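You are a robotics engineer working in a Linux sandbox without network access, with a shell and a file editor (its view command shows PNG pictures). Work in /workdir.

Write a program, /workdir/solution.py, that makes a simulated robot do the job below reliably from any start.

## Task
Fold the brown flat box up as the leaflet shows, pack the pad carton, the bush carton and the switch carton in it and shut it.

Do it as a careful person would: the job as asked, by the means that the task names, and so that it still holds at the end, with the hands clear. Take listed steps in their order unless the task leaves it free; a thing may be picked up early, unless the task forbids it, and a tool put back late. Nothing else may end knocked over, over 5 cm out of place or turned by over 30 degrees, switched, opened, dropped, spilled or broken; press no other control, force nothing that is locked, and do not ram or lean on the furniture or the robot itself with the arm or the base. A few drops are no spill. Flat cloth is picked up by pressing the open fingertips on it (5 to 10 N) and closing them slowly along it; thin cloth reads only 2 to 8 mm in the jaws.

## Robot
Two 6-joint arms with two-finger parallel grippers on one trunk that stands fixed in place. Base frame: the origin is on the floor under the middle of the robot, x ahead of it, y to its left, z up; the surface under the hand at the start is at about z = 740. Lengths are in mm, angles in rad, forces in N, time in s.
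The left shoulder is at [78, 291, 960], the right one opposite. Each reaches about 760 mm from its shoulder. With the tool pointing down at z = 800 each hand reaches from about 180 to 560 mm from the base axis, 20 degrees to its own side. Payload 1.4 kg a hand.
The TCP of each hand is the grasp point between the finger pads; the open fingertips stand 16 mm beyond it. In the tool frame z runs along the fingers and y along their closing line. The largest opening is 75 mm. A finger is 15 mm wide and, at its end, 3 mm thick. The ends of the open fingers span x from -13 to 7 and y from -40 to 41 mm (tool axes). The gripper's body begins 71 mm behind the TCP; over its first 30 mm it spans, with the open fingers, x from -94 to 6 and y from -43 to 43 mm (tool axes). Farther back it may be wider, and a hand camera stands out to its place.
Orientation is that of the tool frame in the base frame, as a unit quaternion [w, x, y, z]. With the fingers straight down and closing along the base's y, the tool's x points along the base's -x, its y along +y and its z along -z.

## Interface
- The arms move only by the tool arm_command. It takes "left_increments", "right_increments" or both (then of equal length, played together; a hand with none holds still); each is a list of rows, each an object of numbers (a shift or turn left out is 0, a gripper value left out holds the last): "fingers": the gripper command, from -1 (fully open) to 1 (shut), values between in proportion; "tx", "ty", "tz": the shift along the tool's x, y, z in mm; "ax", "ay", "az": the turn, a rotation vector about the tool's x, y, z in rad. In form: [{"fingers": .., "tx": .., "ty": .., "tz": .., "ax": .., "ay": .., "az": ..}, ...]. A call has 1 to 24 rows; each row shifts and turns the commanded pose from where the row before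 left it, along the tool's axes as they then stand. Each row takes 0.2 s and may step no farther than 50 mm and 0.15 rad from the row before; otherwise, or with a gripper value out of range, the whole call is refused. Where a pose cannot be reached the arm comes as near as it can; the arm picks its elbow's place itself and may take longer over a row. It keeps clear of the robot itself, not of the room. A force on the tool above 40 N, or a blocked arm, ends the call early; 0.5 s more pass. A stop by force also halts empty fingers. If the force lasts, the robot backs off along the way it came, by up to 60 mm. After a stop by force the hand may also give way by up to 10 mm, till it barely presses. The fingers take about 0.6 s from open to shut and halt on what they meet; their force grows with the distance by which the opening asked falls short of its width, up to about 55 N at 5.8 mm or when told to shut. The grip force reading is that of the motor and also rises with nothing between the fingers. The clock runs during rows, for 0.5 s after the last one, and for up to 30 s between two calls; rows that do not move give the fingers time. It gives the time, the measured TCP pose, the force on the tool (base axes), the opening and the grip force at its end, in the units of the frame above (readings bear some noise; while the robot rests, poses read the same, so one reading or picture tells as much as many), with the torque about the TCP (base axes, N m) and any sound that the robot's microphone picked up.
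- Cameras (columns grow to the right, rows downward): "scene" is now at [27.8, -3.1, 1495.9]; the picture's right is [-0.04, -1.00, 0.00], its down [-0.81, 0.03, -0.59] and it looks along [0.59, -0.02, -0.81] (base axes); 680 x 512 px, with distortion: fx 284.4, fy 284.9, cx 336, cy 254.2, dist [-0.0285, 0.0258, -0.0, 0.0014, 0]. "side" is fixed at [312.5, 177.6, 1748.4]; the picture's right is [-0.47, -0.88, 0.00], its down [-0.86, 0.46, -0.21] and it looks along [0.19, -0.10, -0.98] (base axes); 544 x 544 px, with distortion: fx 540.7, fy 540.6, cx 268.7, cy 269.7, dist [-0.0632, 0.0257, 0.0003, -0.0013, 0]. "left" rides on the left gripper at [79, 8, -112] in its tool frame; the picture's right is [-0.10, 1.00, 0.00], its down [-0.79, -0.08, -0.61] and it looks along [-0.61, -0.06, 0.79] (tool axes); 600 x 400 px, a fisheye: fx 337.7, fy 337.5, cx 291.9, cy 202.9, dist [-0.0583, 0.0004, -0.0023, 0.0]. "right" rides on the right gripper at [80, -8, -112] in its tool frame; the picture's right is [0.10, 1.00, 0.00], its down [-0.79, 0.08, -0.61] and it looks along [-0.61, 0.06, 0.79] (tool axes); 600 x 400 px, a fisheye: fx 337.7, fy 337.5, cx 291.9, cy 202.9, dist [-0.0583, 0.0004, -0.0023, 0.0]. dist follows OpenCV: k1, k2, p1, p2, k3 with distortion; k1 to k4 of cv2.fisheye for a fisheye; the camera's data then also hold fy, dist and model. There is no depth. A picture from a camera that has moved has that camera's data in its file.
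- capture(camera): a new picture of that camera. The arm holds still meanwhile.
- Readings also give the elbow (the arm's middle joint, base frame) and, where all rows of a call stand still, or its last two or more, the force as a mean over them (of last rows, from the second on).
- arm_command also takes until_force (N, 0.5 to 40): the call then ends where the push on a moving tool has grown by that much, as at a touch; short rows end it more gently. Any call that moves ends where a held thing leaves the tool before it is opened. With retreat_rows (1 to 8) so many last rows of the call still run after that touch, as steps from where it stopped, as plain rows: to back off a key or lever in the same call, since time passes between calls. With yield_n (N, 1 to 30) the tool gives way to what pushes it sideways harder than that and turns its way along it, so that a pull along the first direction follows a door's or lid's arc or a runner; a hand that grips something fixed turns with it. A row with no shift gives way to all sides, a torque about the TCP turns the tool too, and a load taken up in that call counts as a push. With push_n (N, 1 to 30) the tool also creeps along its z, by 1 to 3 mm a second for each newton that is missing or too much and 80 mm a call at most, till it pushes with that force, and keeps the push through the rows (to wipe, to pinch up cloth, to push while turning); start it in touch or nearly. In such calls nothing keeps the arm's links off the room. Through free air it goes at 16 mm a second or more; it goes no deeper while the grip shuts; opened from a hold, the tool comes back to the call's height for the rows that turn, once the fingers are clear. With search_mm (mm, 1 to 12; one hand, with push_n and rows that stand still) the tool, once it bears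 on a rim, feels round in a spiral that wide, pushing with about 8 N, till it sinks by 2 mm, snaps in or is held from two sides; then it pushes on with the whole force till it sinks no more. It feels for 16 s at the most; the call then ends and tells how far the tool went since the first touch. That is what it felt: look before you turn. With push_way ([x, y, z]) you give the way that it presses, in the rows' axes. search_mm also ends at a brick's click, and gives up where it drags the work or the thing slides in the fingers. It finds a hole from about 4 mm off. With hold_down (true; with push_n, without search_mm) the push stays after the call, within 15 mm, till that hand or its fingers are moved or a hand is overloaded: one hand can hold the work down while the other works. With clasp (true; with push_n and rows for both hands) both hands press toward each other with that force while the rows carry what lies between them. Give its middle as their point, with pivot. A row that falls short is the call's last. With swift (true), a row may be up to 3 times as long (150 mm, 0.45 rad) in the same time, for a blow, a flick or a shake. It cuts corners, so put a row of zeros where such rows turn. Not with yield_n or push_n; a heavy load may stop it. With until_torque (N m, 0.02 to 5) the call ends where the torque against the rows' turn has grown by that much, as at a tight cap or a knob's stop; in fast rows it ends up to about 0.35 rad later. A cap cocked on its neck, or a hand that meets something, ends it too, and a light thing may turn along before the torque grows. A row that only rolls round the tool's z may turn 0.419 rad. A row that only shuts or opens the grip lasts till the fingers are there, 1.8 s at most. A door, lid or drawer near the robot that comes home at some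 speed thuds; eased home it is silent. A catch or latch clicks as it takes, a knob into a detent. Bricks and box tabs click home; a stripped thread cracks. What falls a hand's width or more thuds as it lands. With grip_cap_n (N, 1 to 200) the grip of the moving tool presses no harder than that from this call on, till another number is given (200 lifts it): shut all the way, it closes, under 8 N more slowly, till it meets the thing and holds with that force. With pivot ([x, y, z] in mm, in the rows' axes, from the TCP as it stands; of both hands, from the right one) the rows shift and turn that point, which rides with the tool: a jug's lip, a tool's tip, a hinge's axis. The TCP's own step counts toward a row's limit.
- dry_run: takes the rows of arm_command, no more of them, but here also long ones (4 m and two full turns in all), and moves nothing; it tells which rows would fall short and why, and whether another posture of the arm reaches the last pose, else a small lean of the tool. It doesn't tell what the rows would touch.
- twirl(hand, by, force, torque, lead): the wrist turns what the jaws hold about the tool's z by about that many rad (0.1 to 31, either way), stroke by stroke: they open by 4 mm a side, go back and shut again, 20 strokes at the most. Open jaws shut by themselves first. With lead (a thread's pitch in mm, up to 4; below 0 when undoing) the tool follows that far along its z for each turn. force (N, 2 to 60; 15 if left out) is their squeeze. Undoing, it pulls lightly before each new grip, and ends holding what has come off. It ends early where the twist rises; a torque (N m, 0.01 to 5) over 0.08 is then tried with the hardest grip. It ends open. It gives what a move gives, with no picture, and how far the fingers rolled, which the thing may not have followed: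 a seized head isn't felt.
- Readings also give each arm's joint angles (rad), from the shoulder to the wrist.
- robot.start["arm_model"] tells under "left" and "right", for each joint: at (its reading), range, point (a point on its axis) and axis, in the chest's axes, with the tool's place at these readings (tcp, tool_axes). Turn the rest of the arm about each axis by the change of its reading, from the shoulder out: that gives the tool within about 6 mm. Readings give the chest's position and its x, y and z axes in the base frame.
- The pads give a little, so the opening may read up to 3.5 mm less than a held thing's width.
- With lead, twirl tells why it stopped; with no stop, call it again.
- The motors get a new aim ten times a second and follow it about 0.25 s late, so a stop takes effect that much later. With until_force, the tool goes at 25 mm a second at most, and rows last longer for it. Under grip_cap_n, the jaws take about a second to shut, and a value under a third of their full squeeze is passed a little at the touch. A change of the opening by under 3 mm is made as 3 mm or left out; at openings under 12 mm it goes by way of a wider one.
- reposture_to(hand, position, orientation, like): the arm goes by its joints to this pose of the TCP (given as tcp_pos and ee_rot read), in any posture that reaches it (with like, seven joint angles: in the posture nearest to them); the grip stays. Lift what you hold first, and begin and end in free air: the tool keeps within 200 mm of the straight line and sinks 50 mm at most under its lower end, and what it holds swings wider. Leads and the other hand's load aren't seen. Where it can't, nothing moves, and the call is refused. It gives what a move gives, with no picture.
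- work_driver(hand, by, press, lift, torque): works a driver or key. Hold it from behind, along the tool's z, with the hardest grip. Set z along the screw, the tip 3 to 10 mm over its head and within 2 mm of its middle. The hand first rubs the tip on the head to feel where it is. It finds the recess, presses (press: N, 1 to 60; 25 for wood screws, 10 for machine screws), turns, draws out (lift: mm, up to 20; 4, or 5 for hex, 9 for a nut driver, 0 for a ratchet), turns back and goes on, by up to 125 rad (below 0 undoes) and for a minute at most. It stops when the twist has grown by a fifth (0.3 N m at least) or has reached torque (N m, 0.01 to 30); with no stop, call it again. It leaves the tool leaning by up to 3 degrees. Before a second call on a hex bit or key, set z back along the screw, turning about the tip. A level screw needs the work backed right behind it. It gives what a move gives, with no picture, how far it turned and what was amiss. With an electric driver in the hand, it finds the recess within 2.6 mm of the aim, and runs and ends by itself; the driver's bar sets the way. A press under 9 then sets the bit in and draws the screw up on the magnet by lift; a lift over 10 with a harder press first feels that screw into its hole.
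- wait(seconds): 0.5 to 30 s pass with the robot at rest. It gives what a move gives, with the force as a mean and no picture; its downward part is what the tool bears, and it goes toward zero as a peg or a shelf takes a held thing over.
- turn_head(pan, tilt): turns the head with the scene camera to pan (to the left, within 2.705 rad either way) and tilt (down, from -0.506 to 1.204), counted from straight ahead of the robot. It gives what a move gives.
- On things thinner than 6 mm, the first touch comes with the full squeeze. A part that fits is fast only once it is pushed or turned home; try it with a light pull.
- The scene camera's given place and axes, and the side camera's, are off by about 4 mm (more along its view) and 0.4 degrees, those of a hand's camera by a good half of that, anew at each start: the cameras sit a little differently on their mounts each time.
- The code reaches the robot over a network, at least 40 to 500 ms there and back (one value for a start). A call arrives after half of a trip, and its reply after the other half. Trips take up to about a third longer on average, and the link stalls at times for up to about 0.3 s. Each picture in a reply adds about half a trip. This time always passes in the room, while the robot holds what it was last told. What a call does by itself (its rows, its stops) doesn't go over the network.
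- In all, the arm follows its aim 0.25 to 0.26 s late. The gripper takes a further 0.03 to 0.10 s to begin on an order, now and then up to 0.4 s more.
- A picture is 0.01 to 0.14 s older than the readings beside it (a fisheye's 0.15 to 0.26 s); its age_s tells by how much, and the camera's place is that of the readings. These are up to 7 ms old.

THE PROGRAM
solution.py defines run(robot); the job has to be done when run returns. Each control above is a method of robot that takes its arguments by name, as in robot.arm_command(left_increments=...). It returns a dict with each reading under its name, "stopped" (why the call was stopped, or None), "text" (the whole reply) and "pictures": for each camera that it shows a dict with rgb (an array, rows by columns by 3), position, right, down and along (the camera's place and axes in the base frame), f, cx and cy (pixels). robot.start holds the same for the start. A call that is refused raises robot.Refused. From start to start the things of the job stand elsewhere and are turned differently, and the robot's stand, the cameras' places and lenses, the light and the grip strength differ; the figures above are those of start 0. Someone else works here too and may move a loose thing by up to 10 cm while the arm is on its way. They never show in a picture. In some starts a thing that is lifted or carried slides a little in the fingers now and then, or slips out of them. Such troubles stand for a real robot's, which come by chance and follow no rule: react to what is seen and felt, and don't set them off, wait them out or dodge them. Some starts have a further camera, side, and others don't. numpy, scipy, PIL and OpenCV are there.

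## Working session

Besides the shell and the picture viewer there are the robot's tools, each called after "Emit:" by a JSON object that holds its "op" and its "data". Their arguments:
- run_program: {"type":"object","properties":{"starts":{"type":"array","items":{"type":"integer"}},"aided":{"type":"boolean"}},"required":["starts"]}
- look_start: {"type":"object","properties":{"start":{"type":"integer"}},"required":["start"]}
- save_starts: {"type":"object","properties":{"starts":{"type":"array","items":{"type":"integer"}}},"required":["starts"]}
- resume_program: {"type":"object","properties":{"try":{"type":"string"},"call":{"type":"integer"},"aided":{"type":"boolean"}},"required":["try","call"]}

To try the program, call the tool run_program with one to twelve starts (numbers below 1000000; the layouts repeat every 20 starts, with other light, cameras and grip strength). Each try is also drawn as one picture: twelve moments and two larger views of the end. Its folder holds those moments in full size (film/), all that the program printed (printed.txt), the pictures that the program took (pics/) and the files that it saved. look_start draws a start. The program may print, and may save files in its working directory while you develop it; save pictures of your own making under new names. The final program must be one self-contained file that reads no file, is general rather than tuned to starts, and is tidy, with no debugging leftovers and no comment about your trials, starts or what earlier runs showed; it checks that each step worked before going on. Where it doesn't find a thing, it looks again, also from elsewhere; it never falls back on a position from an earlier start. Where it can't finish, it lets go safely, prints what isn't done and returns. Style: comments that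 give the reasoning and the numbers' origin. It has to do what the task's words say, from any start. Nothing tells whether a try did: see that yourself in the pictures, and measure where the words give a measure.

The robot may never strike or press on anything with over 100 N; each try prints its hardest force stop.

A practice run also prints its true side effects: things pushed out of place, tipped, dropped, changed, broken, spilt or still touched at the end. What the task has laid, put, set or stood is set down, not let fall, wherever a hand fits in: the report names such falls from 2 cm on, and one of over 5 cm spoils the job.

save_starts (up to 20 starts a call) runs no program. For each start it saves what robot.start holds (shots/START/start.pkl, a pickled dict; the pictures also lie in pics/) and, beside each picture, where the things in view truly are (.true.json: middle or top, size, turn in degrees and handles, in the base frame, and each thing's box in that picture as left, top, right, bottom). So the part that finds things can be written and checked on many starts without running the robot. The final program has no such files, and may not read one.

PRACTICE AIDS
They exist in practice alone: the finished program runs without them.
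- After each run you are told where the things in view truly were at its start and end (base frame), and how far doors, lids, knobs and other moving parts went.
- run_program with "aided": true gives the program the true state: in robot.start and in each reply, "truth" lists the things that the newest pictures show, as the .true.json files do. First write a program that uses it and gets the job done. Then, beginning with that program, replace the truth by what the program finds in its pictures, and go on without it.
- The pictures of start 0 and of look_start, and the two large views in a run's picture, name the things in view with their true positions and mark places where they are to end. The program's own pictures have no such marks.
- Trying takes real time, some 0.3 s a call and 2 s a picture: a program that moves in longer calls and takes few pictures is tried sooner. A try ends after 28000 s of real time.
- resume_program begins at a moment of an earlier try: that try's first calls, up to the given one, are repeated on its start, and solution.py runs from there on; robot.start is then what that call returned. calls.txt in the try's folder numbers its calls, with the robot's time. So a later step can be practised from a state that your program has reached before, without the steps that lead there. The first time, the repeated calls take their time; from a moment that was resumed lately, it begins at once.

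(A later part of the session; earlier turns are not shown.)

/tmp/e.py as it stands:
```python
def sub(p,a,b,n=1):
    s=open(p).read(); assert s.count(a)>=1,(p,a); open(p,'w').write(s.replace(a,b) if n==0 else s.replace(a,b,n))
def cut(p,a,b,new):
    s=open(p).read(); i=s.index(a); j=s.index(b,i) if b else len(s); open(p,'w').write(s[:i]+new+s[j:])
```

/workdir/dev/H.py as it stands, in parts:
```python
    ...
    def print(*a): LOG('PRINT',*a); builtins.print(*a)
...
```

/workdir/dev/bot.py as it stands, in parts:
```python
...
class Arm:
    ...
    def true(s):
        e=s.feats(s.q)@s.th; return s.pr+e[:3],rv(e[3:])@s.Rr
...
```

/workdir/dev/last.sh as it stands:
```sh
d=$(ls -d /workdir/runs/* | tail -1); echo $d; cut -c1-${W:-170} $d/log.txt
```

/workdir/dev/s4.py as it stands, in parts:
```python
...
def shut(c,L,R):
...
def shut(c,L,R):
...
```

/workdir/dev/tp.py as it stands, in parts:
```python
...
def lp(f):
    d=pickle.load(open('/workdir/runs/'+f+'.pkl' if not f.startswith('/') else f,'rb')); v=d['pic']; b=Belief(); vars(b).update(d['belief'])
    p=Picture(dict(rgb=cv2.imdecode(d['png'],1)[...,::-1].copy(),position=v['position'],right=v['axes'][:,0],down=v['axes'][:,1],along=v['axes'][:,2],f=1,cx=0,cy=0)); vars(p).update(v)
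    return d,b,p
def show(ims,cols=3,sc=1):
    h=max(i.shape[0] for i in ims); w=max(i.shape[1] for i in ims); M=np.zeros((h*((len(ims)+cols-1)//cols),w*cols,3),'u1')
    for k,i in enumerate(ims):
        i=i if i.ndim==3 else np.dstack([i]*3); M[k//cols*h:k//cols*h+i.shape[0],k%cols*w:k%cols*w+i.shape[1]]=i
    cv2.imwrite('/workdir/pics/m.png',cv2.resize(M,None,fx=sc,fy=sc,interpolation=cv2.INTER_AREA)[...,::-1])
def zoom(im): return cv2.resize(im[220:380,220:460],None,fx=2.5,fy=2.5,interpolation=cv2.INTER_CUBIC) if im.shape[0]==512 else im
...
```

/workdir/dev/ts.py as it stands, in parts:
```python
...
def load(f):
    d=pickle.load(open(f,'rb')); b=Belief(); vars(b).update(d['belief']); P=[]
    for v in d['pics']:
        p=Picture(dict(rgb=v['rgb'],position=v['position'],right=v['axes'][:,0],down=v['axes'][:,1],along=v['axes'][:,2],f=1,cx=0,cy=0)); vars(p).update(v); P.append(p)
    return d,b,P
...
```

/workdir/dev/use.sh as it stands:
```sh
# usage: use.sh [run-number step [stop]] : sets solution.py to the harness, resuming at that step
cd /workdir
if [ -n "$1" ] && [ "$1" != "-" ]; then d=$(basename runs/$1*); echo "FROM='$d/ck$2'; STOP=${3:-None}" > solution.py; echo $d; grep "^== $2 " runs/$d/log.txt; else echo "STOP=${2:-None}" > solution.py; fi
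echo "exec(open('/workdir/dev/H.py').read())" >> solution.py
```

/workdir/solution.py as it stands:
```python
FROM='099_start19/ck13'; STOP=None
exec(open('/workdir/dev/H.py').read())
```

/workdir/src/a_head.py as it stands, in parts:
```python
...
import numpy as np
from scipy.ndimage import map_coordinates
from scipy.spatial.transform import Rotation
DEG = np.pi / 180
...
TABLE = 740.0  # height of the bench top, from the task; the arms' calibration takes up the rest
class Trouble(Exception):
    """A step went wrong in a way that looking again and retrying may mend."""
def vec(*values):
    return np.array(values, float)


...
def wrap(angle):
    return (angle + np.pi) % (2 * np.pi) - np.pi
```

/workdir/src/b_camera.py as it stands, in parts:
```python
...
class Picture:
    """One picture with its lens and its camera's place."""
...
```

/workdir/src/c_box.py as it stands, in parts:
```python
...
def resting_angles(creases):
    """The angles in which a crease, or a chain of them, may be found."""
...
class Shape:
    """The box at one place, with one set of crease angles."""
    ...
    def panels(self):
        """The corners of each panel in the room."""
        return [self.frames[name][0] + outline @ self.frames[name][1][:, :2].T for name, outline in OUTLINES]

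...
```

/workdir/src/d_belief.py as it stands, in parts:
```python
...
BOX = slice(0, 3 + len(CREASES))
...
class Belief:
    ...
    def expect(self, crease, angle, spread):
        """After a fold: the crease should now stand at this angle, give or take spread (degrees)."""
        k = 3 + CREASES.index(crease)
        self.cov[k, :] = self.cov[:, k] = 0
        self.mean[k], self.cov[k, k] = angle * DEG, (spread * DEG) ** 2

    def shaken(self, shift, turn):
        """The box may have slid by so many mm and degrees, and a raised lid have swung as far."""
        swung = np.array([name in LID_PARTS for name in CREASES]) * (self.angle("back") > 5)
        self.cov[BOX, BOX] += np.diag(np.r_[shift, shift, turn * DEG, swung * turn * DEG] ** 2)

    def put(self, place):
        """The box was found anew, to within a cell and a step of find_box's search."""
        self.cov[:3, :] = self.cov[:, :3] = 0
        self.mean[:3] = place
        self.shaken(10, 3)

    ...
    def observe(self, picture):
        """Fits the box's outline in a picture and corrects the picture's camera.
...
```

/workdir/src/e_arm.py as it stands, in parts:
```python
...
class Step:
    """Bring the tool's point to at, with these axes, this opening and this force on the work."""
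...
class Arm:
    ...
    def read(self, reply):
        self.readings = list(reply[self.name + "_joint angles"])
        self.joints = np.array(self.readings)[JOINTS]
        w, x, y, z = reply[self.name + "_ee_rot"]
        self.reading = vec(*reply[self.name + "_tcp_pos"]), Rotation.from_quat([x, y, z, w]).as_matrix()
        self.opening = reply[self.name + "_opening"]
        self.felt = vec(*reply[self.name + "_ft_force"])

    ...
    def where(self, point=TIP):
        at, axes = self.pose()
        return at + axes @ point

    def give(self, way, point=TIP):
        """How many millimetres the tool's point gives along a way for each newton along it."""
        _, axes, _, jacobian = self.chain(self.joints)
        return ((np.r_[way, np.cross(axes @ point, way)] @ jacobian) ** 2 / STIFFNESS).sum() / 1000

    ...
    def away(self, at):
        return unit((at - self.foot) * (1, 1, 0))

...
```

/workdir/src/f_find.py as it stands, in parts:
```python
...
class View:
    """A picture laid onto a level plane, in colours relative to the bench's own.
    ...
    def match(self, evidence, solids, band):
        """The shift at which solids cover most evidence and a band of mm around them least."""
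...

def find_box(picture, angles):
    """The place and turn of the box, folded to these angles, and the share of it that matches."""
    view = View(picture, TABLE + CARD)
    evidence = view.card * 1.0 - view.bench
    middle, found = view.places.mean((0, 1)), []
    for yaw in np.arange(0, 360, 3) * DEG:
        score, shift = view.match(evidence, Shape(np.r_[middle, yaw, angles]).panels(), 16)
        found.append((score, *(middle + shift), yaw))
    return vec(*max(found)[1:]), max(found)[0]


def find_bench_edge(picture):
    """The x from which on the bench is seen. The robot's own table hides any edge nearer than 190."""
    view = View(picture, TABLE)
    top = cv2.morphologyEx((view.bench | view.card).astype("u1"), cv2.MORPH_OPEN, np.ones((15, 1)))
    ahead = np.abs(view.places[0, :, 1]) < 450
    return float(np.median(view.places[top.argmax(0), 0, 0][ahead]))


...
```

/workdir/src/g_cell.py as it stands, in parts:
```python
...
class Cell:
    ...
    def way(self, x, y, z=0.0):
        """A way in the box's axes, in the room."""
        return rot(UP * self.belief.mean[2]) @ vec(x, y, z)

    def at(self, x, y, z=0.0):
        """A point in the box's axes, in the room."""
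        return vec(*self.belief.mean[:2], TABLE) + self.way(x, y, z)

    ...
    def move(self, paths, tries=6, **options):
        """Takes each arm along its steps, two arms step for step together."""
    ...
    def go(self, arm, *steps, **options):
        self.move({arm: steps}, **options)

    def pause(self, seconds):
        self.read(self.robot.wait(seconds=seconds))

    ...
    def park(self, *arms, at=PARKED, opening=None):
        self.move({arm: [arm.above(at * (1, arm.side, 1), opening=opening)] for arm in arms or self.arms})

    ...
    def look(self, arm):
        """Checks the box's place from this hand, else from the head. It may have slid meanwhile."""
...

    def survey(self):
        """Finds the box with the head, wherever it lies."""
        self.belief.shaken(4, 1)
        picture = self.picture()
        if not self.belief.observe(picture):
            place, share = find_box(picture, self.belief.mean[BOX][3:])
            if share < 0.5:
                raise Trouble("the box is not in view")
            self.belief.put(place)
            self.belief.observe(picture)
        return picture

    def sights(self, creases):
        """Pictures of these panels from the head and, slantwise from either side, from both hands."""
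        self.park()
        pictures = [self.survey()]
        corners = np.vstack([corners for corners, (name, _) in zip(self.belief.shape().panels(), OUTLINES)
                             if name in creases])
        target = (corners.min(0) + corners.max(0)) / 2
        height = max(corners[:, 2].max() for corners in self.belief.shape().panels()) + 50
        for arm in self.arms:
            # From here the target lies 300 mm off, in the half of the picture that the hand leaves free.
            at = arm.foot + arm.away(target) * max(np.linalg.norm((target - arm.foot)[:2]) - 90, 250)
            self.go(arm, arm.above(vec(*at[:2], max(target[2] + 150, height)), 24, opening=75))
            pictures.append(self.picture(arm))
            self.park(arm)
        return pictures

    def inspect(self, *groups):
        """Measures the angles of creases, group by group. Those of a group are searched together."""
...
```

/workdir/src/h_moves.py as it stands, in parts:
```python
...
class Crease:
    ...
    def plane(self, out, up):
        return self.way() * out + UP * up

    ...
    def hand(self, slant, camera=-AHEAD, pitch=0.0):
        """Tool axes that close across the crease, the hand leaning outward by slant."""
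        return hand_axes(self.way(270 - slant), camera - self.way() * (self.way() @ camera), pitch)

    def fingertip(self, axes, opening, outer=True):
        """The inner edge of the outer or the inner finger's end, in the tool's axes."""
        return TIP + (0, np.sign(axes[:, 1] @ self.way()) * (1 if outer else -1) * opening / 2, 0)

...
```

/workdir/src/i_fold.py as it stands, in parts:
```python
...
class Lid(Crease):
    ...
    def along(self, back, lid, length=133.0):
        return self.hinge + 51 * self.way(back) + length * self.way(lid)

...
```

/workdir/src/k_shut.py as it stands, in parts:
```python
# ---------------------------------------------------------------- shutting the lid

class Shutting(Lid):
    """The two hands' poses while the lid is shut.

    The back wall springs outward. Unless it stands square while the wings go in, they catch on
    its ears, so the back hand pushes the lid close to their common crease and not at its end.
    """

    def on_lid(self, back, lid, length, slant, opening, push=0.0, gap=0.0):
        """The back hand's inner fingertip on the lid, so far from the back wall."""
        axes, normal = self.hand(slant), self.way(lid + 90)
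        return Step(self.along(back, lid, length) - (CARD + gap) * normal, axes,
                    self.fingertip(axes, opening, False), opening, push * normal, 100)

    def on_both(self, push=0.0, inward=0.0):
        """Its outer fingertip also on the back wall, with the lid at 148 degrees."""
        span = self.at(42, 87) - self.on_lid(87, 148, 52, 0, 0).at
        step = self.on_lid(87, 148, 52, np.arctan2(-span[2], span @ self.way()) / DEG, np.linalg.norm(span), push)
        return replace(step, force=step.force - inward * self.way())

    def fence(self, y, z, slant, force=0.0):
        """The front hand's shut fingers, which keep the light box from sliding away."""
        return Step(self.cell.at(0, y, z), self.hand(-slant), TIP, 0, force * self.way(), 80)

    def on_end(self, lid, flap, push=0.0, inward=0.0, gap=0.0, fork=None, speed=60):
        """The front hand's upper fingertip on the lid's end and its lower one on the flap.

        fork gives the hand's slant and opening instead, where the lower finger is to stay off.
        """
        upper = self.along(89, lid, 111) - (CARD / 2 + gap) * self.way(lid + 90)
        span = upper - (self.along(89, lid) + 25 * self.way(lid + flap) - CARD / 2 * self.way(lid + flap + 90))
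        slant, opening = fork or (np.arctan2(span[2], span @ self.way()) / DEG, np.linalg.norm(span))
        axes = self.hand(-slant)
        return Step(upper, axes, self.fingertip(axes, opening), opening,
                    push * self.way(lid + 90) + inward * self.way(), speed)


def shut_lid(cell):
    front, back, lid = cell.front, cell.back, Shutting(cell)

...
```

```bash
cd /workdir; sh dev/last.sh | head -75
```

```text
/workdir/runs/100_start19
from 099_start19/ck13
== 13 pack the bush carton call 439 t 0 real 0
locate:10 f e[3,0,0] o64 F[2,2,-2] b e[1,1,0] o75 F[2,-1,0] #440 box [370, -2, 741] -180.0 t0 front=90 top=82 inner=97 back=27 lid=14 flap=70 w+=91 w-=92 e++=90 e-+=91 e-
   fit p441 245 dbox [1.8 1.9] 0.1 front:96/90 lid:18/14 w-:97/92 e-+:102/91
   find bush [0.5 2.5] 0
carry_carton:52 b e[-2,-2,-1] o75 F[-2,1,1] #442 s-=89
   fit p443 0 dbox [1.8 1.9] 0.1 lid:18/14 s-:93/89 w-:97/92 e-+:102/91
   find bush [-3.8  6.8] 2
carry_carton:64 b e[-1,-2,0] o62 F[0,-1,2] #444 
carry_carton:65 b e[0,-2,-2] o31 F[1,0,1] #445 
carry_carton:66 b e[-1,0,3] o31 F[3,4,-1] #447 s+=90 bush[431, -2, 814, -89, 1]
carry_carton:70 b e[1,1,-1] o31 F[2,2,1] #448  bush[430, -3, 755, -89, 0]
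carry_carton:71 b e[0,1,-3] o42 F[-1,-1,-1] #449 
locate:10 f e[2,-1,1] o64 F[1,1,0] b e[3,0,-3] o42 F[3,-2,-1] #450 
   fit p451 237 dbox [1.8 1.8] 0.1 front:96/90 lid:18/14 w-:97/92 e-+:103/91
   find bush [6.5 2.5] -1
== 14 pack the switch carton call 451 t 966.0 real 38
locate:10 f e[2,-1,0] o64 F[1,1,0] b e[3,0,-3] o42 F[2,-1,-2] #452 
   fit p453 235 dbox [1.9 1.8] 0.0 front:96/90 lid:18/14 w-:97/92 e-+:103/91
   find switch [1.5 1.5] 0
carry_carton:52 b e[0,0,2] o75 F[-1,0,2] #454 
   fit p455 0 dbox [1.9 1.8] 0.0 front:96/90 lid:18/14 w-:97/92 e-+:103/91
   find switch [-0.2  5.8] 0
carry_carton:64 b e[1,-1,0] o60 F[-1,1,1] #456 
carry_carton:65 b e[3,-2,-2] o30 F[0,1,1] #457 
carry_carton:66 b e[2,0,1] o30 F[0,0,2] #459  switch[312, -3, 813, 91, 1]
carry_carton:70 b e[2,0,-1] o30 F[0,1,1] #460  switch[312, -2, 756, 91, 0]
carry_carton:71 b e[-1,1,-4] o40 F[1,0,-1] #461 
locate:10 f e[2,-1,1] o64 F[1,0,-1] b e[1,2,-2] o40 F[2,-1,-1] #462 
   fit p463 236 dbox [1.8 1.6] 0.1 front:96/90 lid:18/14 w-:97/92 e-+:103/91
   find switch [7.5 1.5] -3
== 15 shut the lid call 463 t 995.8 real 78
shut_lid:49 f e[2,-1,1] o64 F[0,0,0] b e[1,2,-2] o40 F[2,-1,-2] #464 
   fit p465 241 dbox [1.9 1.7] 0.1 front:96/90 lid:18/14 w-:97/92 e-+:104/91
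shut_lid:53 b e[1,2,0] o4 F[2,0,0] f e[-1,-1,1] o34 F[3,0,1] #466 
   fit p467 183 dbox [ 0.7 -0.3] -0.5 front:96/90 lid:19/14 s+:87/90 s-:93/89 e-+:103/91
shut_lid:57 b e[4,-2,-5] o0 F[-1,1,-1] f e[2,-2,0] o0 F[-1,-1,1] #468 
shut_lid:63 b e[2,0,-4] o0 F[-2,1,-1] f e[3,-1,0] o0 F[0,0,1] #469 back=33
shut_lid:63 b e[1,-3,0] o0 F[0,1,-1] f e[3,0,0] o0 F[1,-1,0] #470 box [370, -3, 741] -180.0 t0 back=45 lid=17
shut_lid:63 b e[2,-1,-1] o0 F[0,1,-1] f e[2,1,1] o0 F[2,-2,1] #471 box [370, -3, 741] 180.0 t0 back=60
shut_lid:63 b e[1,0,0] o0 F[0,1,-2] f e[2,1,1] o0 F[2,-2,0] #472 back=74 lid=21
shut_lid:63 b e[-2,-3,3] o40 F[3,2,2] f e[1,2,2] o0 F[0,-2,0] #473 box [371, -4, 741] 180.0 t0 back=85 lid=28
shut_lid:63 b e[-1,-2,2] o60 F[0,1,3] f e[1,2,2] o0 F[2,-1,1] #474 back=90 lid=33
shut_lid:63 b e[0,2,-2] o75 F[2,2,3] f e[1,2,2] o0 F[1,-3,0] #475 lid=42
shut_lid:63 b e[-1,11,-7] o75 F[-1,5,2] f e[1,2,2] o0 F[0,-3,0] #476 lid=49
shut_lid:64 b e[0,12,-9] o58 F[1,4,3] f e[0,0,2] o0 F[0,-3,2] #477 box [371, -3, 742] 179.0 t0 
shut_lid:65 f e[6,-8,-7] o60 F[3,0,1] #478 box [368, 55, 741] 180.0 t0 back=66 lid=24 flap=74 pad[364, 53, 751, 90, 0] bush[427, 53, 753, -90, 0] switch[310, 54, 754, 91,
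shut_lid:68 b e[1,1,-1] o58 F[-1,1,0] f e[4,-8,-7] o51 F[1,-1,0] #479 box [368, 66, 741] -180.0 t0 back=61 lid=22 pad[365, 64, 751, 91, 0] bush[427, 64, 753, -89, 0] swit
shut_lid:69 b e[1,-10,4] o58 F[0,0,-1] f e[5,5,-3] o32 F[-2,2,0] #480 box [367, 79, 741] -179.0 t0  pad[364, 77, 751, 91, 0] bush[426, 78, 753, -89, 0] switch[309, 78, 75
shut_lid:70 f e[6,4,-4] o32 F[3,0,0] #481 
shut_lid:71 b e[1,-7,3] o58 F[1,0,0] f e[5,-6,-7] o50 F[3,-2,1] #482 back=59
shut_lid:74 f e[5,-7,-8] o50 F[1,-1,0] #483 
shut_lid:74 f e[4,-7,-11] o50 F[1,0,1] #484 
shut_lid:74 f e[9,-16,-26] o50 F[1,-1,1] #485 
shut_lid:76 b e[2,2,-2] o58 F[0,-1,-2] #487 back=46 lid=18
shut_lid:77 f e[1,-2,-5] o50 F[1,-1,-1] #488 
sights:157 f e[4,-1,2] o50 F[3,2,-1] b e[2,-2,0] o58 F[2,-1,-2] #489 
   fit p490 0 dbox [  3.7 -81.3] -1.5 front:96/90 lid:90/18 flap:88/73 s+:87/90 s-:93/89
   fit p490 0 dbox [  47. -105.] -1.0 front:96/90 lid:90/18 flap:88/73 s+:87/90 s-:93/89
sights:166 f e[4,-1,0] o75 F[2,-1,0] #491 
sights:168 f e[3,-2,-1] o75 F[1,1,-1] #493 e+-=90
sights:166 b e[0,1,0] o74 F[2,1,-1] #494 
sights:168 b e[3,0,-1] o74 F[3,-1,-2] #496 
   scan {'back': (55, 46.1), 'lid': (49, 18.3)}
   fit p495 0 dbox [  47. -105.] -1.0 front:96/90 lid:49/18 flap:88/73 s+:87/90 s-:93/89 e+-:98/90
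   fit p495 0 dbox [  47. -105.] -1.0 front:96/90 lid:49/18 flap:88/73 s+:87/90 s-:93/89 e+-:98/90
   fit p495 0 dbox [  47. -105.] -1.0 front:96/90 lid:49/18 flap:88/73 s+:87/90 s-:93/89 e+-:98/90
PRINT shut the lid: the lid stands 76 degrees open
back_off:110 f e[3,0,0] o75 F[-1,-1,0] #497 
back_off:110 b e[1,1,-2] o74 F[-1,0,-1] #498 
back_off:112 f e[4,1,-2] o75 F[-1,-1,2] b e[0,0,-1] o74 F[2,-1,-1] #499 
shut_lid:49 f e[5,2,-2] o75 F[0,0,2] b e[0,0,-2] o74 F[2,-1,0] #500 
   fit p501 0 dbox [  47. -105.] -1.0 front:96/90 lid:49/18 flap:88/73 s+:87/90 s-:93/89 e+-:98/90
   fit p501 0 dbox [ -1. -77.] -1.0 front:96/90 lid:49/18 flap:88/73 s+:87/90 s-:93/89 e+-:98/90
```

View /workdir/runs/100_start19/film.png

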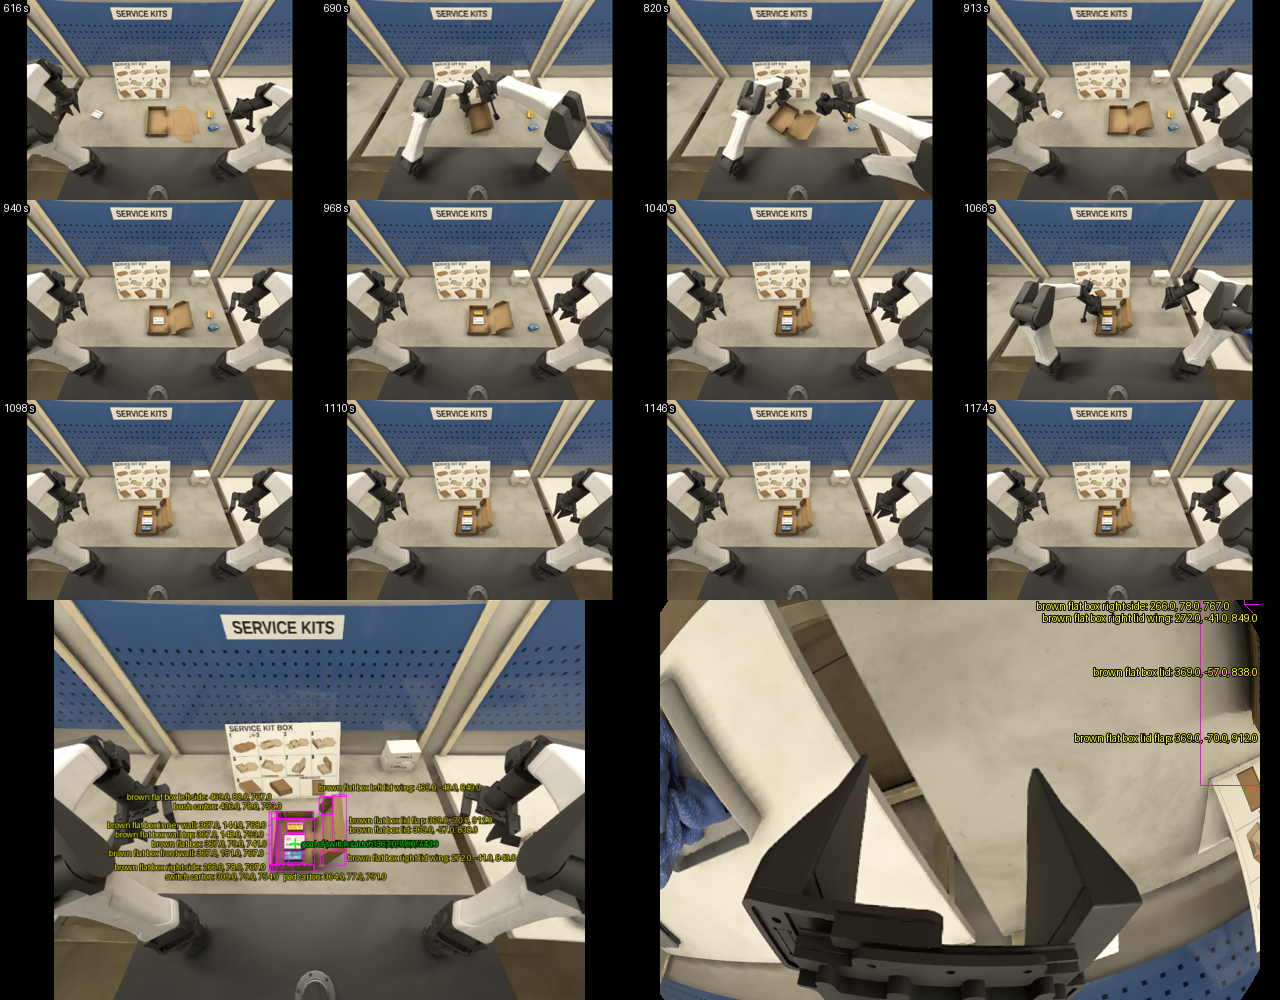

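```bash
cd /workdir; ls runs | sed -n '76,86p'; cut -c1-210 runs/083*/log.txt | head -50
```

```text
074_start13
075_start13
076_start13
077_start13
078_start13
079_start13
080_start13
081_start13
082_start13
083_start13
084_start13
   at [ 6.5 -1. ] op 0.0 F [ 1. -1.] L [3.5 0.1] [0. 1.] #316 box [369, -6, 741] -180.0 t0 front=90 top=81 inner=98 back=25 lid=26 flap=70 s-=90 w+=91 w-=92 e++=92 e-+=90
   up [ 1.9 -1.1] op 0.0 F [ 1. -2.] L [5.3 0.9] [-0. -1.] #318 box [369, -8, 741] -180.0 t0 back=54 lid=35
   over [-1.5  1.7] op 40.0 F [2. 2.] L [5.5 1. ] [-2.  1.] #320 back=78 lid=50
   130 [-1.5  2. ] op 60.2 F [1. 3.] L [5.4 1.1] [-2.  0.] #322 box [369, -9, 741] -180.0 t0 back=80 lid=59
   147 [ 4.  -5.1] op 75.0 F [3. 1.] L [5.4 1.1] [-1. -0.] #324 back=90 lid=57
   V [ 8.  -7.4] op 58.5 F [3. 2.] L [5.2 1.5] [-2.  2.] #326 box [369, -8, 741] -180.0 t0 s+=91
   to flap [ 6.7 -6.4] op 58.8 F [0. 1.] L [-0.4 -1. ] [1. 2.] #328 box [369, -7, 741] -180.0 t0 lid=63 flap=73
   lid [ 3.7 -4.1] op 58.8 F [-1.  1.] L [-1.5 -3.6] [1. 3.] #330 box [369, -6, 741] -180.0 t0 lid=69
   flap [-3.6  1.4] op 58.8 F [3. 0.] L [ 3.  -3.2] [-1.  1.] #332 box [369, -5, 741] -179.0 t0 flap=118
   in [-3.7  1.5] op 58.8 F [ 2. -1.] L [ 4.1 -0.2] [-1.  3.] #334 lid=75 flap=112
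   free [-2.7  1.5] op 58.8 F [0. 1.] L [ 5.3 -0.6] [0. 1.] #336 box [370, 0, 741] -179.0 t0 flap=97
   down [-2.8  1.5] op 58.8 F [-1.  0.] L [ 3.6 -1.6] [2. 3.] #338 lid=84 flap=94
   home [-2.8  1.5] op 58.8 F [1. 0.] L [ 3.3 -4.7] [1. 4.] #340 lid=92 flap=88
   press [-2.8  1.5] op 58.8 F [0. 0.] L [ 4.1 -3.6] [ 2. 12.] #342 
   off [-0.1 -3.9] op 58.8 F [0. 0.] L [ 4.  -3.7] [ 1. 11.] #345 
(96, 127) belief [367.4  -3.7 180.8] front=93 top=81 inner=98 back=91 lid=93 flap=87 s+=91 w+=91 e++=91 e+-=90 s-=91 w-=92 e-+=90 e--=90 #348 back=88
(98, 143) belief [366.6  -3.3 181.1] front=94 top=81 inner=98 back=90 lid=93 flap=87 s+=91 w+=91 e++=91 e+-=90 s-=90 w-=92 e-+=90 e--=89 #351 
```

```bash
cd /workdir; cat dev/tp.py; cat > /tmp/t1.py <<'E'
exec(open('/workdir/dev/tp.py').read())
import time
for n in ('p490','p501'):
    r=lp('100_start19/'+n); print([type(x) for x in r] if isinstance(r,tuple) else type(r))
E
python3 /tmp/t1.py
```

```text
import os,sys; os.chdir('/tmp')
exec(open('/workdir/dev/ts.py').read())
def lp(f):
    d=pickle.load(open('/workdir/runs/'+f+'.pkl' if not f.startswith('/') else f,'rb')); v=d['pic']; b=Belief(); vars(b).update(d['belief'])
    p=Picture(dict(rgb=cv2.imdecode(d['png'],1)[...,::-1].copy(),position=v['position'],right=v['axes'][:,0],down=v['axes'][:,1],along=v['axes'][:,2],f=1,cx=0,cy=0)); vars(p).update(v)
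    return d,b,p
def show(ims,cols=3,sc=1):
    h=max(i.shape[0] for i in ims); w=max(i.shape[1] for i in ims); M=np.zeros((h*((len(ims)+cols-1)//cols),w*cols,3),'u1')
    for k,i in enumerate(ims):
        i=i if i.ndim==3 else np.dstack([i]*3); M[k//cols*h:k//cols*h+i.shape[0],k%cols*w:k%cols*w+i.shape[1]]=i
    cv2.imwrite('/workdir/pics/m.png',cv2.resize(M,None,fx=sc,fy=sc,interpolation=cv2.INTER_AREA)[...,::-1])
def zoom(im): return cv2.resize(im[220:380,220:460],None,fx=2.5,fy=2.5,interpolation=cv2.INTER_CUBIC) if im.shape[0]==512 else im
def dots(p,sh):
    im=p.rgb.copy()
    for u in silhouette(sh,p)[2]:
        if np.abs(u).max()<3000: cv2.circle(im,tuple(u.round().astype(int).tolist()),0,(255,0,0),-1)
    return im
[<class 'dict'>, <class '__main__.Belief'>, <class '__main__.Picture'>]
[<class 'dict'>, <class '__main__.Belief'>, <class '__main__.Picture'>]
```

```bash
cd /workdir; cat > /tmp/t1.py <<'E'
exec(open('/workdir/dev/tp.py').read())
import time
d,b,p=lp('100_start19/p490'); print(d['box'])
ims=[zoom(p.rgb)]
v=View(p,TABLE+CARD); ev=v.card*1.0-v.bench
ims.append(cv2.resize(((ev+1)*127).astype('u1')[30:130,110:260][::-1,::-1],None,fx=4,fy=4,interpolation=0))
br=np.clip((v.red-v.blue)*400+60,0,255).astype('u1')
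ims.append(cv2.resize(br[30:130,110:260][::-1,::-1],None,fx=4,fy=4,interpolation=0))
ims.append(cv2.resize(np.clip(v.light*200,0,255).astype('u1')[30:130,110:260][::-1,::-1],None,fx=4,fy=4,interpolation=0))
for back,lid in ((88,90),(46,18),(55,49),(27,14),(85,65)):
    b.expect('back',back,1); b.expect('lid',lid,1); t=time.time()
    pl,s=find_box(p,b.mean[BOX][3:]); print(back,lid,pl[:2],pl[2]/DEG,round(s,2),round(time.time()-t,1))
show(ims,2)
E
python3 /tmp/t1.py
```

```text
[ 367.   79. -179.]
88 90 [414. -26.] 180.0 0.54 0.3
46 18 [362.  98.] 180.0 0.56 0.4
55 49 [366.   2.] 180.0 0.51 0.4
27 14 [362. 110.] 189.0 0.38 0.4
85 65 [398. -34.] 0.0 0.53 0.3
```

View /workdir/pics/m.png

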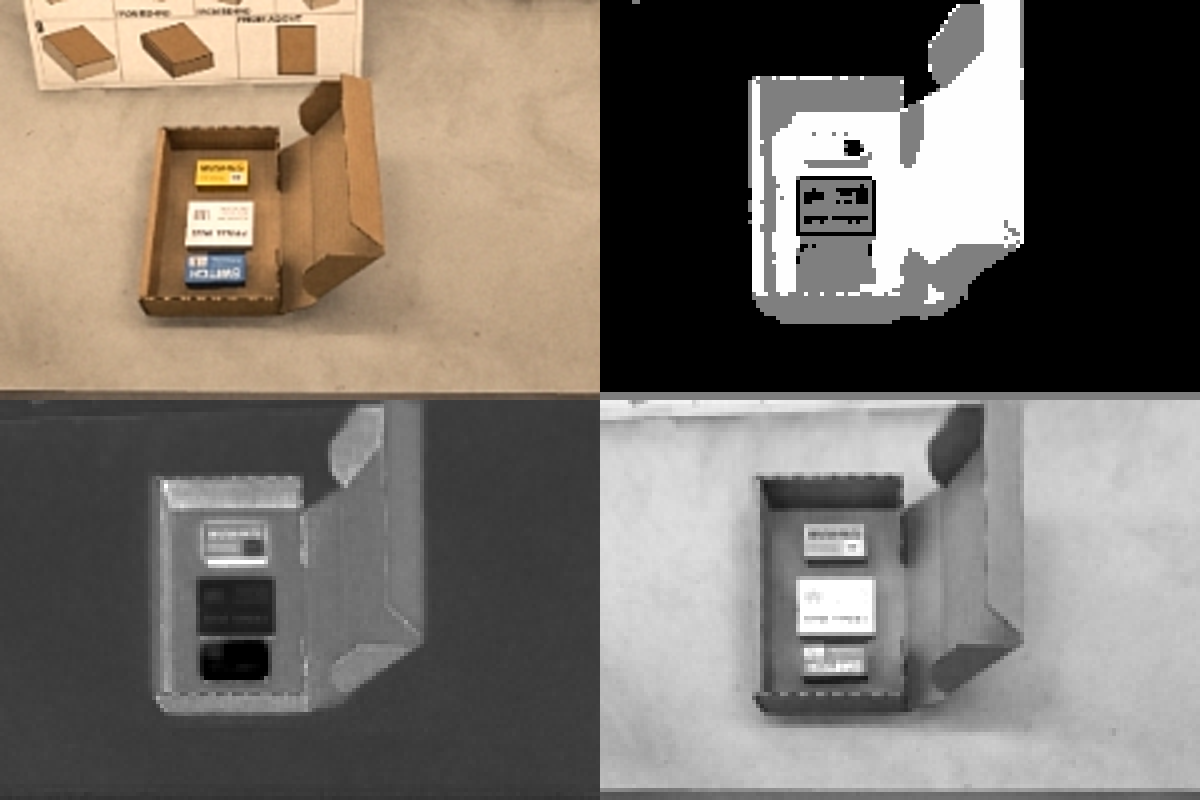

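```bash
cd /workdir; cat > /tmp/p1.py <<'E'
exec(open('/tmp/e.py').read())
f='src/f_find.py'
cut(f,'def find_box','def find_bench_edge','''def find_box(picture, angles, yaws):
    """The share that matches, and the place and turn, of the box folded to these angles."""
    view = View(picture, TABLE + CARD)
    # Steep card is dark but as brown as any. The cartons in the box leave holes in it.
    card = binary_fill_holes((view.red - view.blue > 0.08) & (view.light > 0.15))
    evidence = card * 1.0 - (view.bench & ~card)
    middle, found = view.places.mean((0, 1)), []
    for yaw in yaws:
        score, shift = view.match(evidence, Shape(np.r_[middle, yaw, angles]).panels(), 16)
        found.append((score, *(middle + shift), yaw))
    return max(found)


''')
sub('src/a_head.py','import map_coordinates','import binary_fill_holes, map_coordinates')
g='src/g_cell.py'
cut(g,'    def survey','    def sights','''    def survey(self):
        """Finds the box with the head, wherever it lies and however far a raised lid has swung."""
        belief, picture = self.belief, self.picture()
        belief.shaken(4, 1)
        if belief.observe(picture):
            return picture
        # Shut, the box looks the same from both ends. Once found, it won't have turned round.
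        yaws = belief.mean[2] + np.arange(-45, 46, 3) * DEG if self.bench_edge else np.arange(0, 360, 3) * DEG
        guesses = [belief.mean[BOX][3:].copy()]
        if belief.angle("back") > 5:
            for angles in resting_angles(COVER)[::3]:
                guesses.append(guesses[0].copy())
                guesses[-1][[CREASES.index(crease) for crease in COVER]] = angles * DEG
        (share, *place), angles = max(((find_box(picture, guess, yaws), guess) for guess in guesses),
                                      key=lambda found: found[0])
        if share < 0.5:
            raise Trouble("the box is not in view")
        belief.put(np.r_[place, angles])
        belief.observe(picture)
        return picture

''')
d='src/d_belief.py'
sub(d,'def put(self, place):','def put(self, values):')
sub(d,'self.mean[:3] = place','self.mean[BOX] = values')
open('src/k_shut.py','w').write('''# ---------------------------------------------------------------- shutting the lid

class Shutting(Lid):
    """The two hands' poses while the lid is shut.

    The back wall springs outward. Unless it stands square while the wings go in, they catch on its
    ears. So one finger of the back hand holds it there while the other one leads the lid.
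    """

    SPAN = 68.0  # between those two fingertips

    def __init__(self, cell):
        super().__init__(cell)
        self.height, self.extra = 38.0, 0.0

    def on_lid(self, back, lid, opening, push=0.0, gap=0.0):
        """The back hand's inner fingertip alone on the lid."""
        axes, normal = self.hand(60), self.way(lid + 90)
        return Step(self.along(back, lid, 57) - (CARD + gap) * normal, axes,
                    self.fingertip(axes, opening, False), opening, push * (normal + 0.4 * self.way(lid)), 100)

    def on_both(self, lid, push=0.0, inward=0.0):
        """Its outer fingertip on the back wall, and the hand slanted till the inner one meets the lid."""
        outer, normal = self.at(self.height, 90) + self.way(), self.way(lid + 90)
        depth = (self.along(90, lid, 0) - outer) @ normal - CARD
        axes = self.hand(180 - lid - np.arcsin(depth / self.SPAN) / DEG)
        return Step(outer, axes, self.fingertip(axes, self.SPAN), self.SPAN,
                    push * normal - inward * self.way(), 60)

    def feel_wall(self):
        """The outer fingertip tells where the box has slid to. It stays as high as it has landed."""
        arm = self.cell.back
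        lag = arm.where(arm.step.point) - arm.step.at
        self.cell.belief.mean[:2] += self.way()[:2] * np.clip(lag @ self.way(), -10, 10)
        self.height = np.clip(self.height + lag[2], 30, 43)

    def fence(self, y, z, slant, force=0.0):
        """The front hand's shut fingers, which keep the light box from sliding away."""
        return Step(self.cell.at(0, y, z), self.hand(-slant), TIP, 0, force * self.way(), 80)

    def on_end(self, lid, flap, push=0.0, inward=0.0, gap=0.0, fork=None, speed=60):
        """The front hand's upper fingertip on the lid's end and its lower one on the flap.

        fork gives the hand's slant and opening instead, where the lower finger is to stay off.
        """
        normal = self.way(lid + 90)
        upper = self.along(89, lid, 111) - (CARD / 2 + gap) * normal
        span = upper - (self.along(89, lid) + 25 * self.way(lid + flap) - CARD / 2 * self.way(lid + flap + 90))
        slant, opening = fork or (np.arctan2(span[2], span @ self.way()) / DEG, np.linalg.norm(span))
        axes = self.hand(-slant)
        return Step(upper, axes, self.fingertip(axes, opening), opening,
                    (push + self.extra * (push > 0)) * normal + inward * self.way(), speed)

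    def both(self, back, front):
        self.cell.move({self.cell.back: [back], self.cell.front: [front]})

    def lead_end(self, lid, flap, inward, fork=None):
        """Brings the lid to an angle, pressing as hard as that takes. Gives the mm that it lags."""
        arm, normal = self.cell.front, self.way(lid + 90)
        for _ in range(4):
            step = self.on_end(lid, flap, 1.2, inward, fork=fork, speed=40)
            self.both(self.on_both(138, 0, inward + 0.7), step)
            lag = (step.at - arm.where(step.point)) @ normal
            self.extra = np.clip(self.extra + 0.7 * lag / arm.give(normal, step.point), -1.2, 3)
            if abs(lag) < 2.5:
                break
        return lag


def swing_lid(cell, lid):
    """The back hand brings the lid over to 156 degrees, while the front hand is its fence."""
    start = lid.angles()[:2]
    # Back wall, lid, opening and push. The jaws open as soon as the lower finger clears the bench.
    rows = [row for row in ((*start, 0, 0), (42, 72, 0, 0.6), (58, 92, 40, 0.9), (74, 110, lid.SPAN, 1.2))
            if start[1] <= row[1] <= 110]

    def first(out, up):
        step = lid.on_lid(*rows[0], gap=22) if rows else lid.on_both(126)
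        return replace(step, at=step.at + lid.plane(out + 15 * (not rows), up), speed=150)

    lid.both(replace(first(130, 100), axes=lid.hand(35), speed=FAST), replace(lid.fence(-110, 100, 30), speed=FAST))
    cell.look(cell.front)
    lid.both(first(70, 20), lid.fence(-95, 70, 30))
    lid.both(first(0, 0), lid.fence(-76, 25, 38))
    for row in rows:
        lid.both(lid.on_lid(*row), lid.fence(-75, 25, 38, row[-1]))
    for angle in (126, 126, 136, 146, 153, 156):
        lid.both(lid.on_both(angle, 1.5, 2), lid.fence(-75, 25, 38, 2.3))
        lid.feel_wall()
    # From here on the wings hook the back wall. A push straight down no longer moves the box.
    lid.both(lid.on_both(156, 1.7, -0.2), lid.fence(-76, 25, 38))


def tuck_flap(cell, lid):
    """At 158 degrees the flap's edge is just above the front wall. It is bent in behind it and led down."""
    cell.go(cell.front, lid.fence(-90, 30, 38), replace(lid.fence(-125, 110, 25), speed=150),
            lid.on_end(150, 70, gap=25, fork=(20, 60), speed=150), lid.on_end(156, 70, 0.5, fork=(20, 60)))
    lid.lead_end(158, 72, 0, (20, 50))
    lid.lead_end(158, 85, 1.5)
    for flap in (106, 116):
        lid.lead_end(158, flap, 3.5)
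        lid.lead_end(162, flap, 3.5)
        # Caught on the wall's top, the flap stops the lid at 162 degrees, 8 mm short of this.
        if lid.lead_end(166, flap - 3, 3.5) < 5:
            return
        lid.extra = 0
    raise Trouble("the flap does not go in behind the front wall")


def shut_lid(cell):
    if is_shut(cell):
        return
    front, back, lid = cell.front, cell.back, Shutting(cell)
    cell.park()
    cell.survey()
    swing_lid(cell, lid)
    tuck_flap(cell, lid)
    lid.both(lid.on_both(138, 0, 2.5), lid.on_end(166, 90, 1.8, 2, fork=(15, 36)))
    lid.both(lid.on_both(138, 0, 1), lid.on_end(167, 90, 1.8, fork=(0, 50)))
    for angle, push in ((174, 2.5), (180, 4), (180, 10)):
        cell.go(front, lid.on_end(angle, 90, push, fork=(0, 50), speed=30))
    cell.pause(5)
    cell.go(back, lid.on_both(138), back.off(lid.on_both(138), lid.plane(50, 90)))
    cell.go(front, *[lid.on_end(180, 90, gap=gap, fork=(0, 50), speed=speed)
                     for gap, speed in ((0, 30), (10, 10), (130, 100))])
    lid.expect(88, 178, 266)


def is_shut(cell):
    back, lid = Lid(cell).angles()[:2]
    return back > 80 and lid > 173


def check_shut(cell):
    cell.inspect(COVER)
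    if not is_shut(cell):
        raise Trouble(f"the lid stands {180 - Lid(cell).angles()[1]:.0f} degrees open")


''')
E
python3 /tmp/p1.py; cat dev/oc.py | head -60; cat > /tmp/t1.py <<'E'
exec(open('/workdir/dev/tp.py').read())
import time
d,b,p=lp('100_start19/p490'); print(d['box'])
for back,lid in ((88,90),(46,18),(55,49),(27,14),(85,65),(39,25)):
    b.expect('back',back,1); b.expect('lid',lid,1); t=time.time()
    s,*pl=find_box(p,b.mean[BOX][3:],b.mean[2]+np.arange(-45,46,3)*DEG); print(back,lid,pl[:2],pl[2]/DEG,round(s,2),round(time.time()-t,1))
for n in range(20):
    st=pickle.load(open('/workdir/shots/%d/start.pkl'%n,'rb')); p=Picture(st['pictures']['scene'])
    t=[t for t in json.load(open(glob.glob('/workdir/shots/%d/pics/*scene.true.json'%n)[0])) if t['name']=='brown flat box'][0]
    s,*pl=find_box(p,np.zeros(len(CREASES)),np.arange(0,360,3)*DEG); print(n,round(s,2),(vec(*pl[:2])-t['centre'][:2]).round(),round(wrap(pl[2]-t['yaw']*DEG)/DEG),end=' | ')
E
python3 /tmp/t1.py
```

```text
exec(open('/workdir/dev/O.py').read())
E,yaw,a,b=map(int,sys.argv[1:5])
c=offline((400,30,yaw),E)
for i,(what,work,d) in enumerate(job(c)):
    if a<=i<=b:
        LOG('==',i,what)
        try: work()
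        except Trouble as e: LOG('TROUBLE',e)
        if 'side' in what:
            for k in CREASES:
                if k[0]=='ear' and c.belief.angle(k)<0: c.belief.expect(k,-38,1)
[ 367.   79. -179.]
88 90 [np.float64(366.0), np.float64(94.0)] 179.54286014472402 0.82 0.1
46 18 [np.float64(366.0), np.float64(94.0)] 179.54286014472402 0.88 0.1
55 49 [np.float64(366.0), np.float64(2.0)] 179.54286014472402 0.69 0.1
27 14 [np.float64(362.0), np.float64(106.0)] 188.54286014472402 0.64 0.1
85 65 [np.float64(358.0), np.float64(94.0)] 182.54286014472402 0.74 0.1
39 25 [np.float64(366.0), np.float64(98.0)] 179.54286014472402 0.88 0.1Traceback (most recent call last):
  File "/tmp/t1.py", line 9, in <module>
    t=[t for t in json.load(open(glob.glob('/workdir/shots/%d/pics/*scene.true.json'%n)[0])) if t['name']=='brown flat box'][0]
                                                                                                ~^^^^^^^^
TypeError: string indices must be integers, not 'str'
```

```bash
cd /workdir; cat > /tmp/p1.py <<'E'
exec(open('/tmp/e.py').read())
f='src/f_find.py'
cut(f,'    middle, found = view.places.mean((0, 1)), []\n    for yaw in yaws','def find_bench_edge','''
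    def match(middle, yaw):
        score, shift = view.match(evidence, Shape(np.r_[middle, yaw, angles]).panels(), 16)
        return (score, *(middle + shift), yaw)

    # Raised panels look different from place to place, so they are drawn again where they were found.
    _, *place, best = max(match(view.places.mean((0, 1)), yaw) for yaw in yaws)
    return max(match(vec(*place), best + turn * DEG) for turn in (-4, -2, 0, 2, 4))


''')
E
python3 /tmp/p1.py; sed -i "s/json.load(open(glob.glob('\/workdir\/shots\/%d\/pics\/\*scene.true.json'%n)\[0\]))/(lambda j: j if isinstance(j,list) else [v for v in j.values() if isinstance(v,list)][0])(json.load(open(glob.glob('\/workdir\/shots\/%d\/pics\/*scene.true.json'%n)[0])))/" /tmp/t1.py; python3 /tmp/t1.py; echo; python3 dev/oc.py 240 180 15 15; cut -c1-200 log.txt | head -40;  sh dev/use.sh 100_start19 15
```

```text
[ 367.   79. -179.]
88 90 [np.float64(370.0), np.float64(86.0)] 179.54286014472402 0.81 0.1
46 18 [np.float64(370.0), np.float64(82.0)] 179.54286014472402 0.91 0.1
55 49 [np.float64(370.0), np.float64(2.0)] 179.54286014472402 0.7 0.1
27 14 [np.float64(366.0), np.float64(98.0)] 190.54286014472402 0.7 0.1
85 65 [np.float64(358.0), np.float64(86.0)] 182.54286014472402 0.76 0.1
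39 25 [np.float64(370.0), np.float64(86.0)] 179.54286014472402 0.92 0.1
0 0.75 [-4. 10.] 1 | 1 0.8 [-7. -1.] 1 | 2 0.78 [-3.  0.] 1 | 3 0.78 [7. 7.] -1 | 4 0.81 [-5.  0.] 1 | 5 0.82 [ 2. -9.] 1 | 6 0.75 [6. 7.] -1 | 7 0.81 [-7.  3.] 0 | 8 0.76 [-9.  1.] -1 | 9 0.9 [3. 1.] 0 | 10 0.73 [-1.  4.] 1 | 11 0.8 [-2. -5.] 0 | 12 0.73 [ 4. -2.] 1 | 13 0.79 [-8.  0.] 1 | 14 0.86 [0. 3.] 0 | 15 0.81 [2. 2.] 1 | 16 0.81 [8. 4.] 1 | 17 0.75 [-3.  6.] 0 | 18 0.84 [-1.  4.] -1 | 19 0.8 [0. 4.] -1 | 
== 15 shut the lid
   3 swing_lid:83 table:-5,body
   4 swing_lid:84 table:-25,body box:-8.1,body,flap
   5 swing_lid:86 table:-3,body box:-4.2,body,flap
100_start19
== 15 shut the lid call 463 t 995.8 real 78
```

Emit:
{"op": "resume_program", "data": {"try": "100_start19", "call": 463, "aided": true}}

```text
start 19: the program ran to its end; ended at 1138 s after 87 calls; force stops 0; side effects: none; picture: runs/101_start19/film.png
truly, at the start (base frame, mm): brown flat box middle [362.0, 166.0, 741.0], turned 152.0 degrees; pad carton middle [419.0, 461.0, 748.0], turned -111.0 degrees; brown flat box inside top [361.0, 165.0, 743.0], turned 152.0 degrees; bush carton middle [380.0, -187.0, 750.0], turned 165.0 degrees; switch carton middle [464.0, -70.0, 751.0], turned -70.0 degrees; brown flat box lid middle [273.0, -1.0, 741.0], turned to -0.0 degrees (shut 90.0, open 0.0); brown flat box lid flap middle [232.0, -78.0, 741.0], turned to 0.0 degrees (shut 90.0, open 0.0); brown flat box left lid wing middle [374.0, -58.0, 741.0], turned to 0.0 degrees (shut 90.0, open 0.0); brown flat box back wall middle [316.0, 80.0, 741.0], turned to -0.0 degrees (shut 90.0, open 0.0); brown flat box right lid wing middle [169.0, 51.0, 741.0], turned to 0.0 degrees (shut 90.0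, open 0.0); brown flat box left back ear middle [429.0, 21.0, 741.0], turned to 0.0 degrees (shut 90.0, open 0.0); brown flat box front wall middle [408.0, 252.0, 741.0], turned to -0.0 degrees (shut 90.0, open 0.0); brown flat box right side middle [250.0, 226.0, 741.0], turned to 0.0 degrees (shut 90.0, open 0.0); brown flat box right back ear middle [204.0, 140.0, 741.0], turned to 0.0 degrees (shut 90.0, open 0.0); brown flat box right front ear middle [296.0, 312.0, 741.0], turned to -0.0 degrees (shut 90.0, open 0.0); brown flat box wall top middle [421.0, 277.0, 741.0], turned to -0.0 degrees (shut 90.0, open 0.0)
truly, at the end (base frame, mm): brown flat box middle [371.0, 55.0, 741.0], turned -179.0 degrees; pad carton middle [368.0, 53.0, 751.0], turned 91.0 degrees; brown flat box inside top [371.0, 53.0, 743.0], turned -179.0 degrees; bush carton middle [431.0, 54.0, 753.0], turned -89.0 degrees; switch carton middle [313.0, 54.0, 754.0], turned 92.0 degrees; brown flat box wall top middle [370.0, 124.0, 793.0], turned to 86.3 degrees (shut 90.0, open 0.0); brown flat box front wall middle [370.0, 127.0, 767.0], turned to 89.4 degrees (shut 90.0, open 0.0); brown flat box inner wall middle [370.0, 120.0, 768.0], turned to 92.9 degrees (shut 90.0, open 0.0); brown flat box lid flap middle [370.0, 115.0, 770.0], turned to 86.9 degrees (shut 90.0, open 0.0); brown flat box right side middle [270.0, 54.0, 767.0], turned to 90.0 degrees (shut 90.0, open 0.0); brown flat box lid middle [371.0, 48.0, 792.0], turned to 92.8 degrees (shut 90.0, open 0.0); brown flat box right lid wing middle [275.0, 49.0, 773.0], turned to 91.0 degrees (shut 90.0, open 0.0)
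truly, parts that move: brown flat box lid turns from 90 (shut) to 0 (open) degrees: -0 at the start, -0 to 92.8 on the way, 92.8 at the end; brown flat box lid flap turns from 90 (shut) to 0 (open) degrees: 0 at the start, 0 to 113.5 on the way, 86.9 at the end; brown flat box left lid wing turns from 90 (shut) to 0 (open) degrees: 0 at the start, 0 to 92.1 on the way, 92 at the end; brown flat box back wall turns from 90 (shut) to 0 (open) degrees: -0 at the start, -0 to 90.5 on the way, 87.6 at the end; brown flat box right lid wing turns from 90 (shut) to 0 (open) degrees: 0 at the start, 0 to 91 on the way, 91 at the end; brown flat box left back ear turns from 90 (shut) to 0 (open) degrees: 0 at the start, 0 to 90.8 on the way, 90 at the end; brown flat box front wall turns from 90 (shut) to 0 (open) degrees: -0 at the start, -0 to 89.8 on the way, 89.4 at the end; brown flat box right side turns from 90 (shut) to 0 (open) degrees: 0 at the start, 0 to 90.1 on the way, 90 at the end
shut the lid: the lid stands 85 degrees open
```

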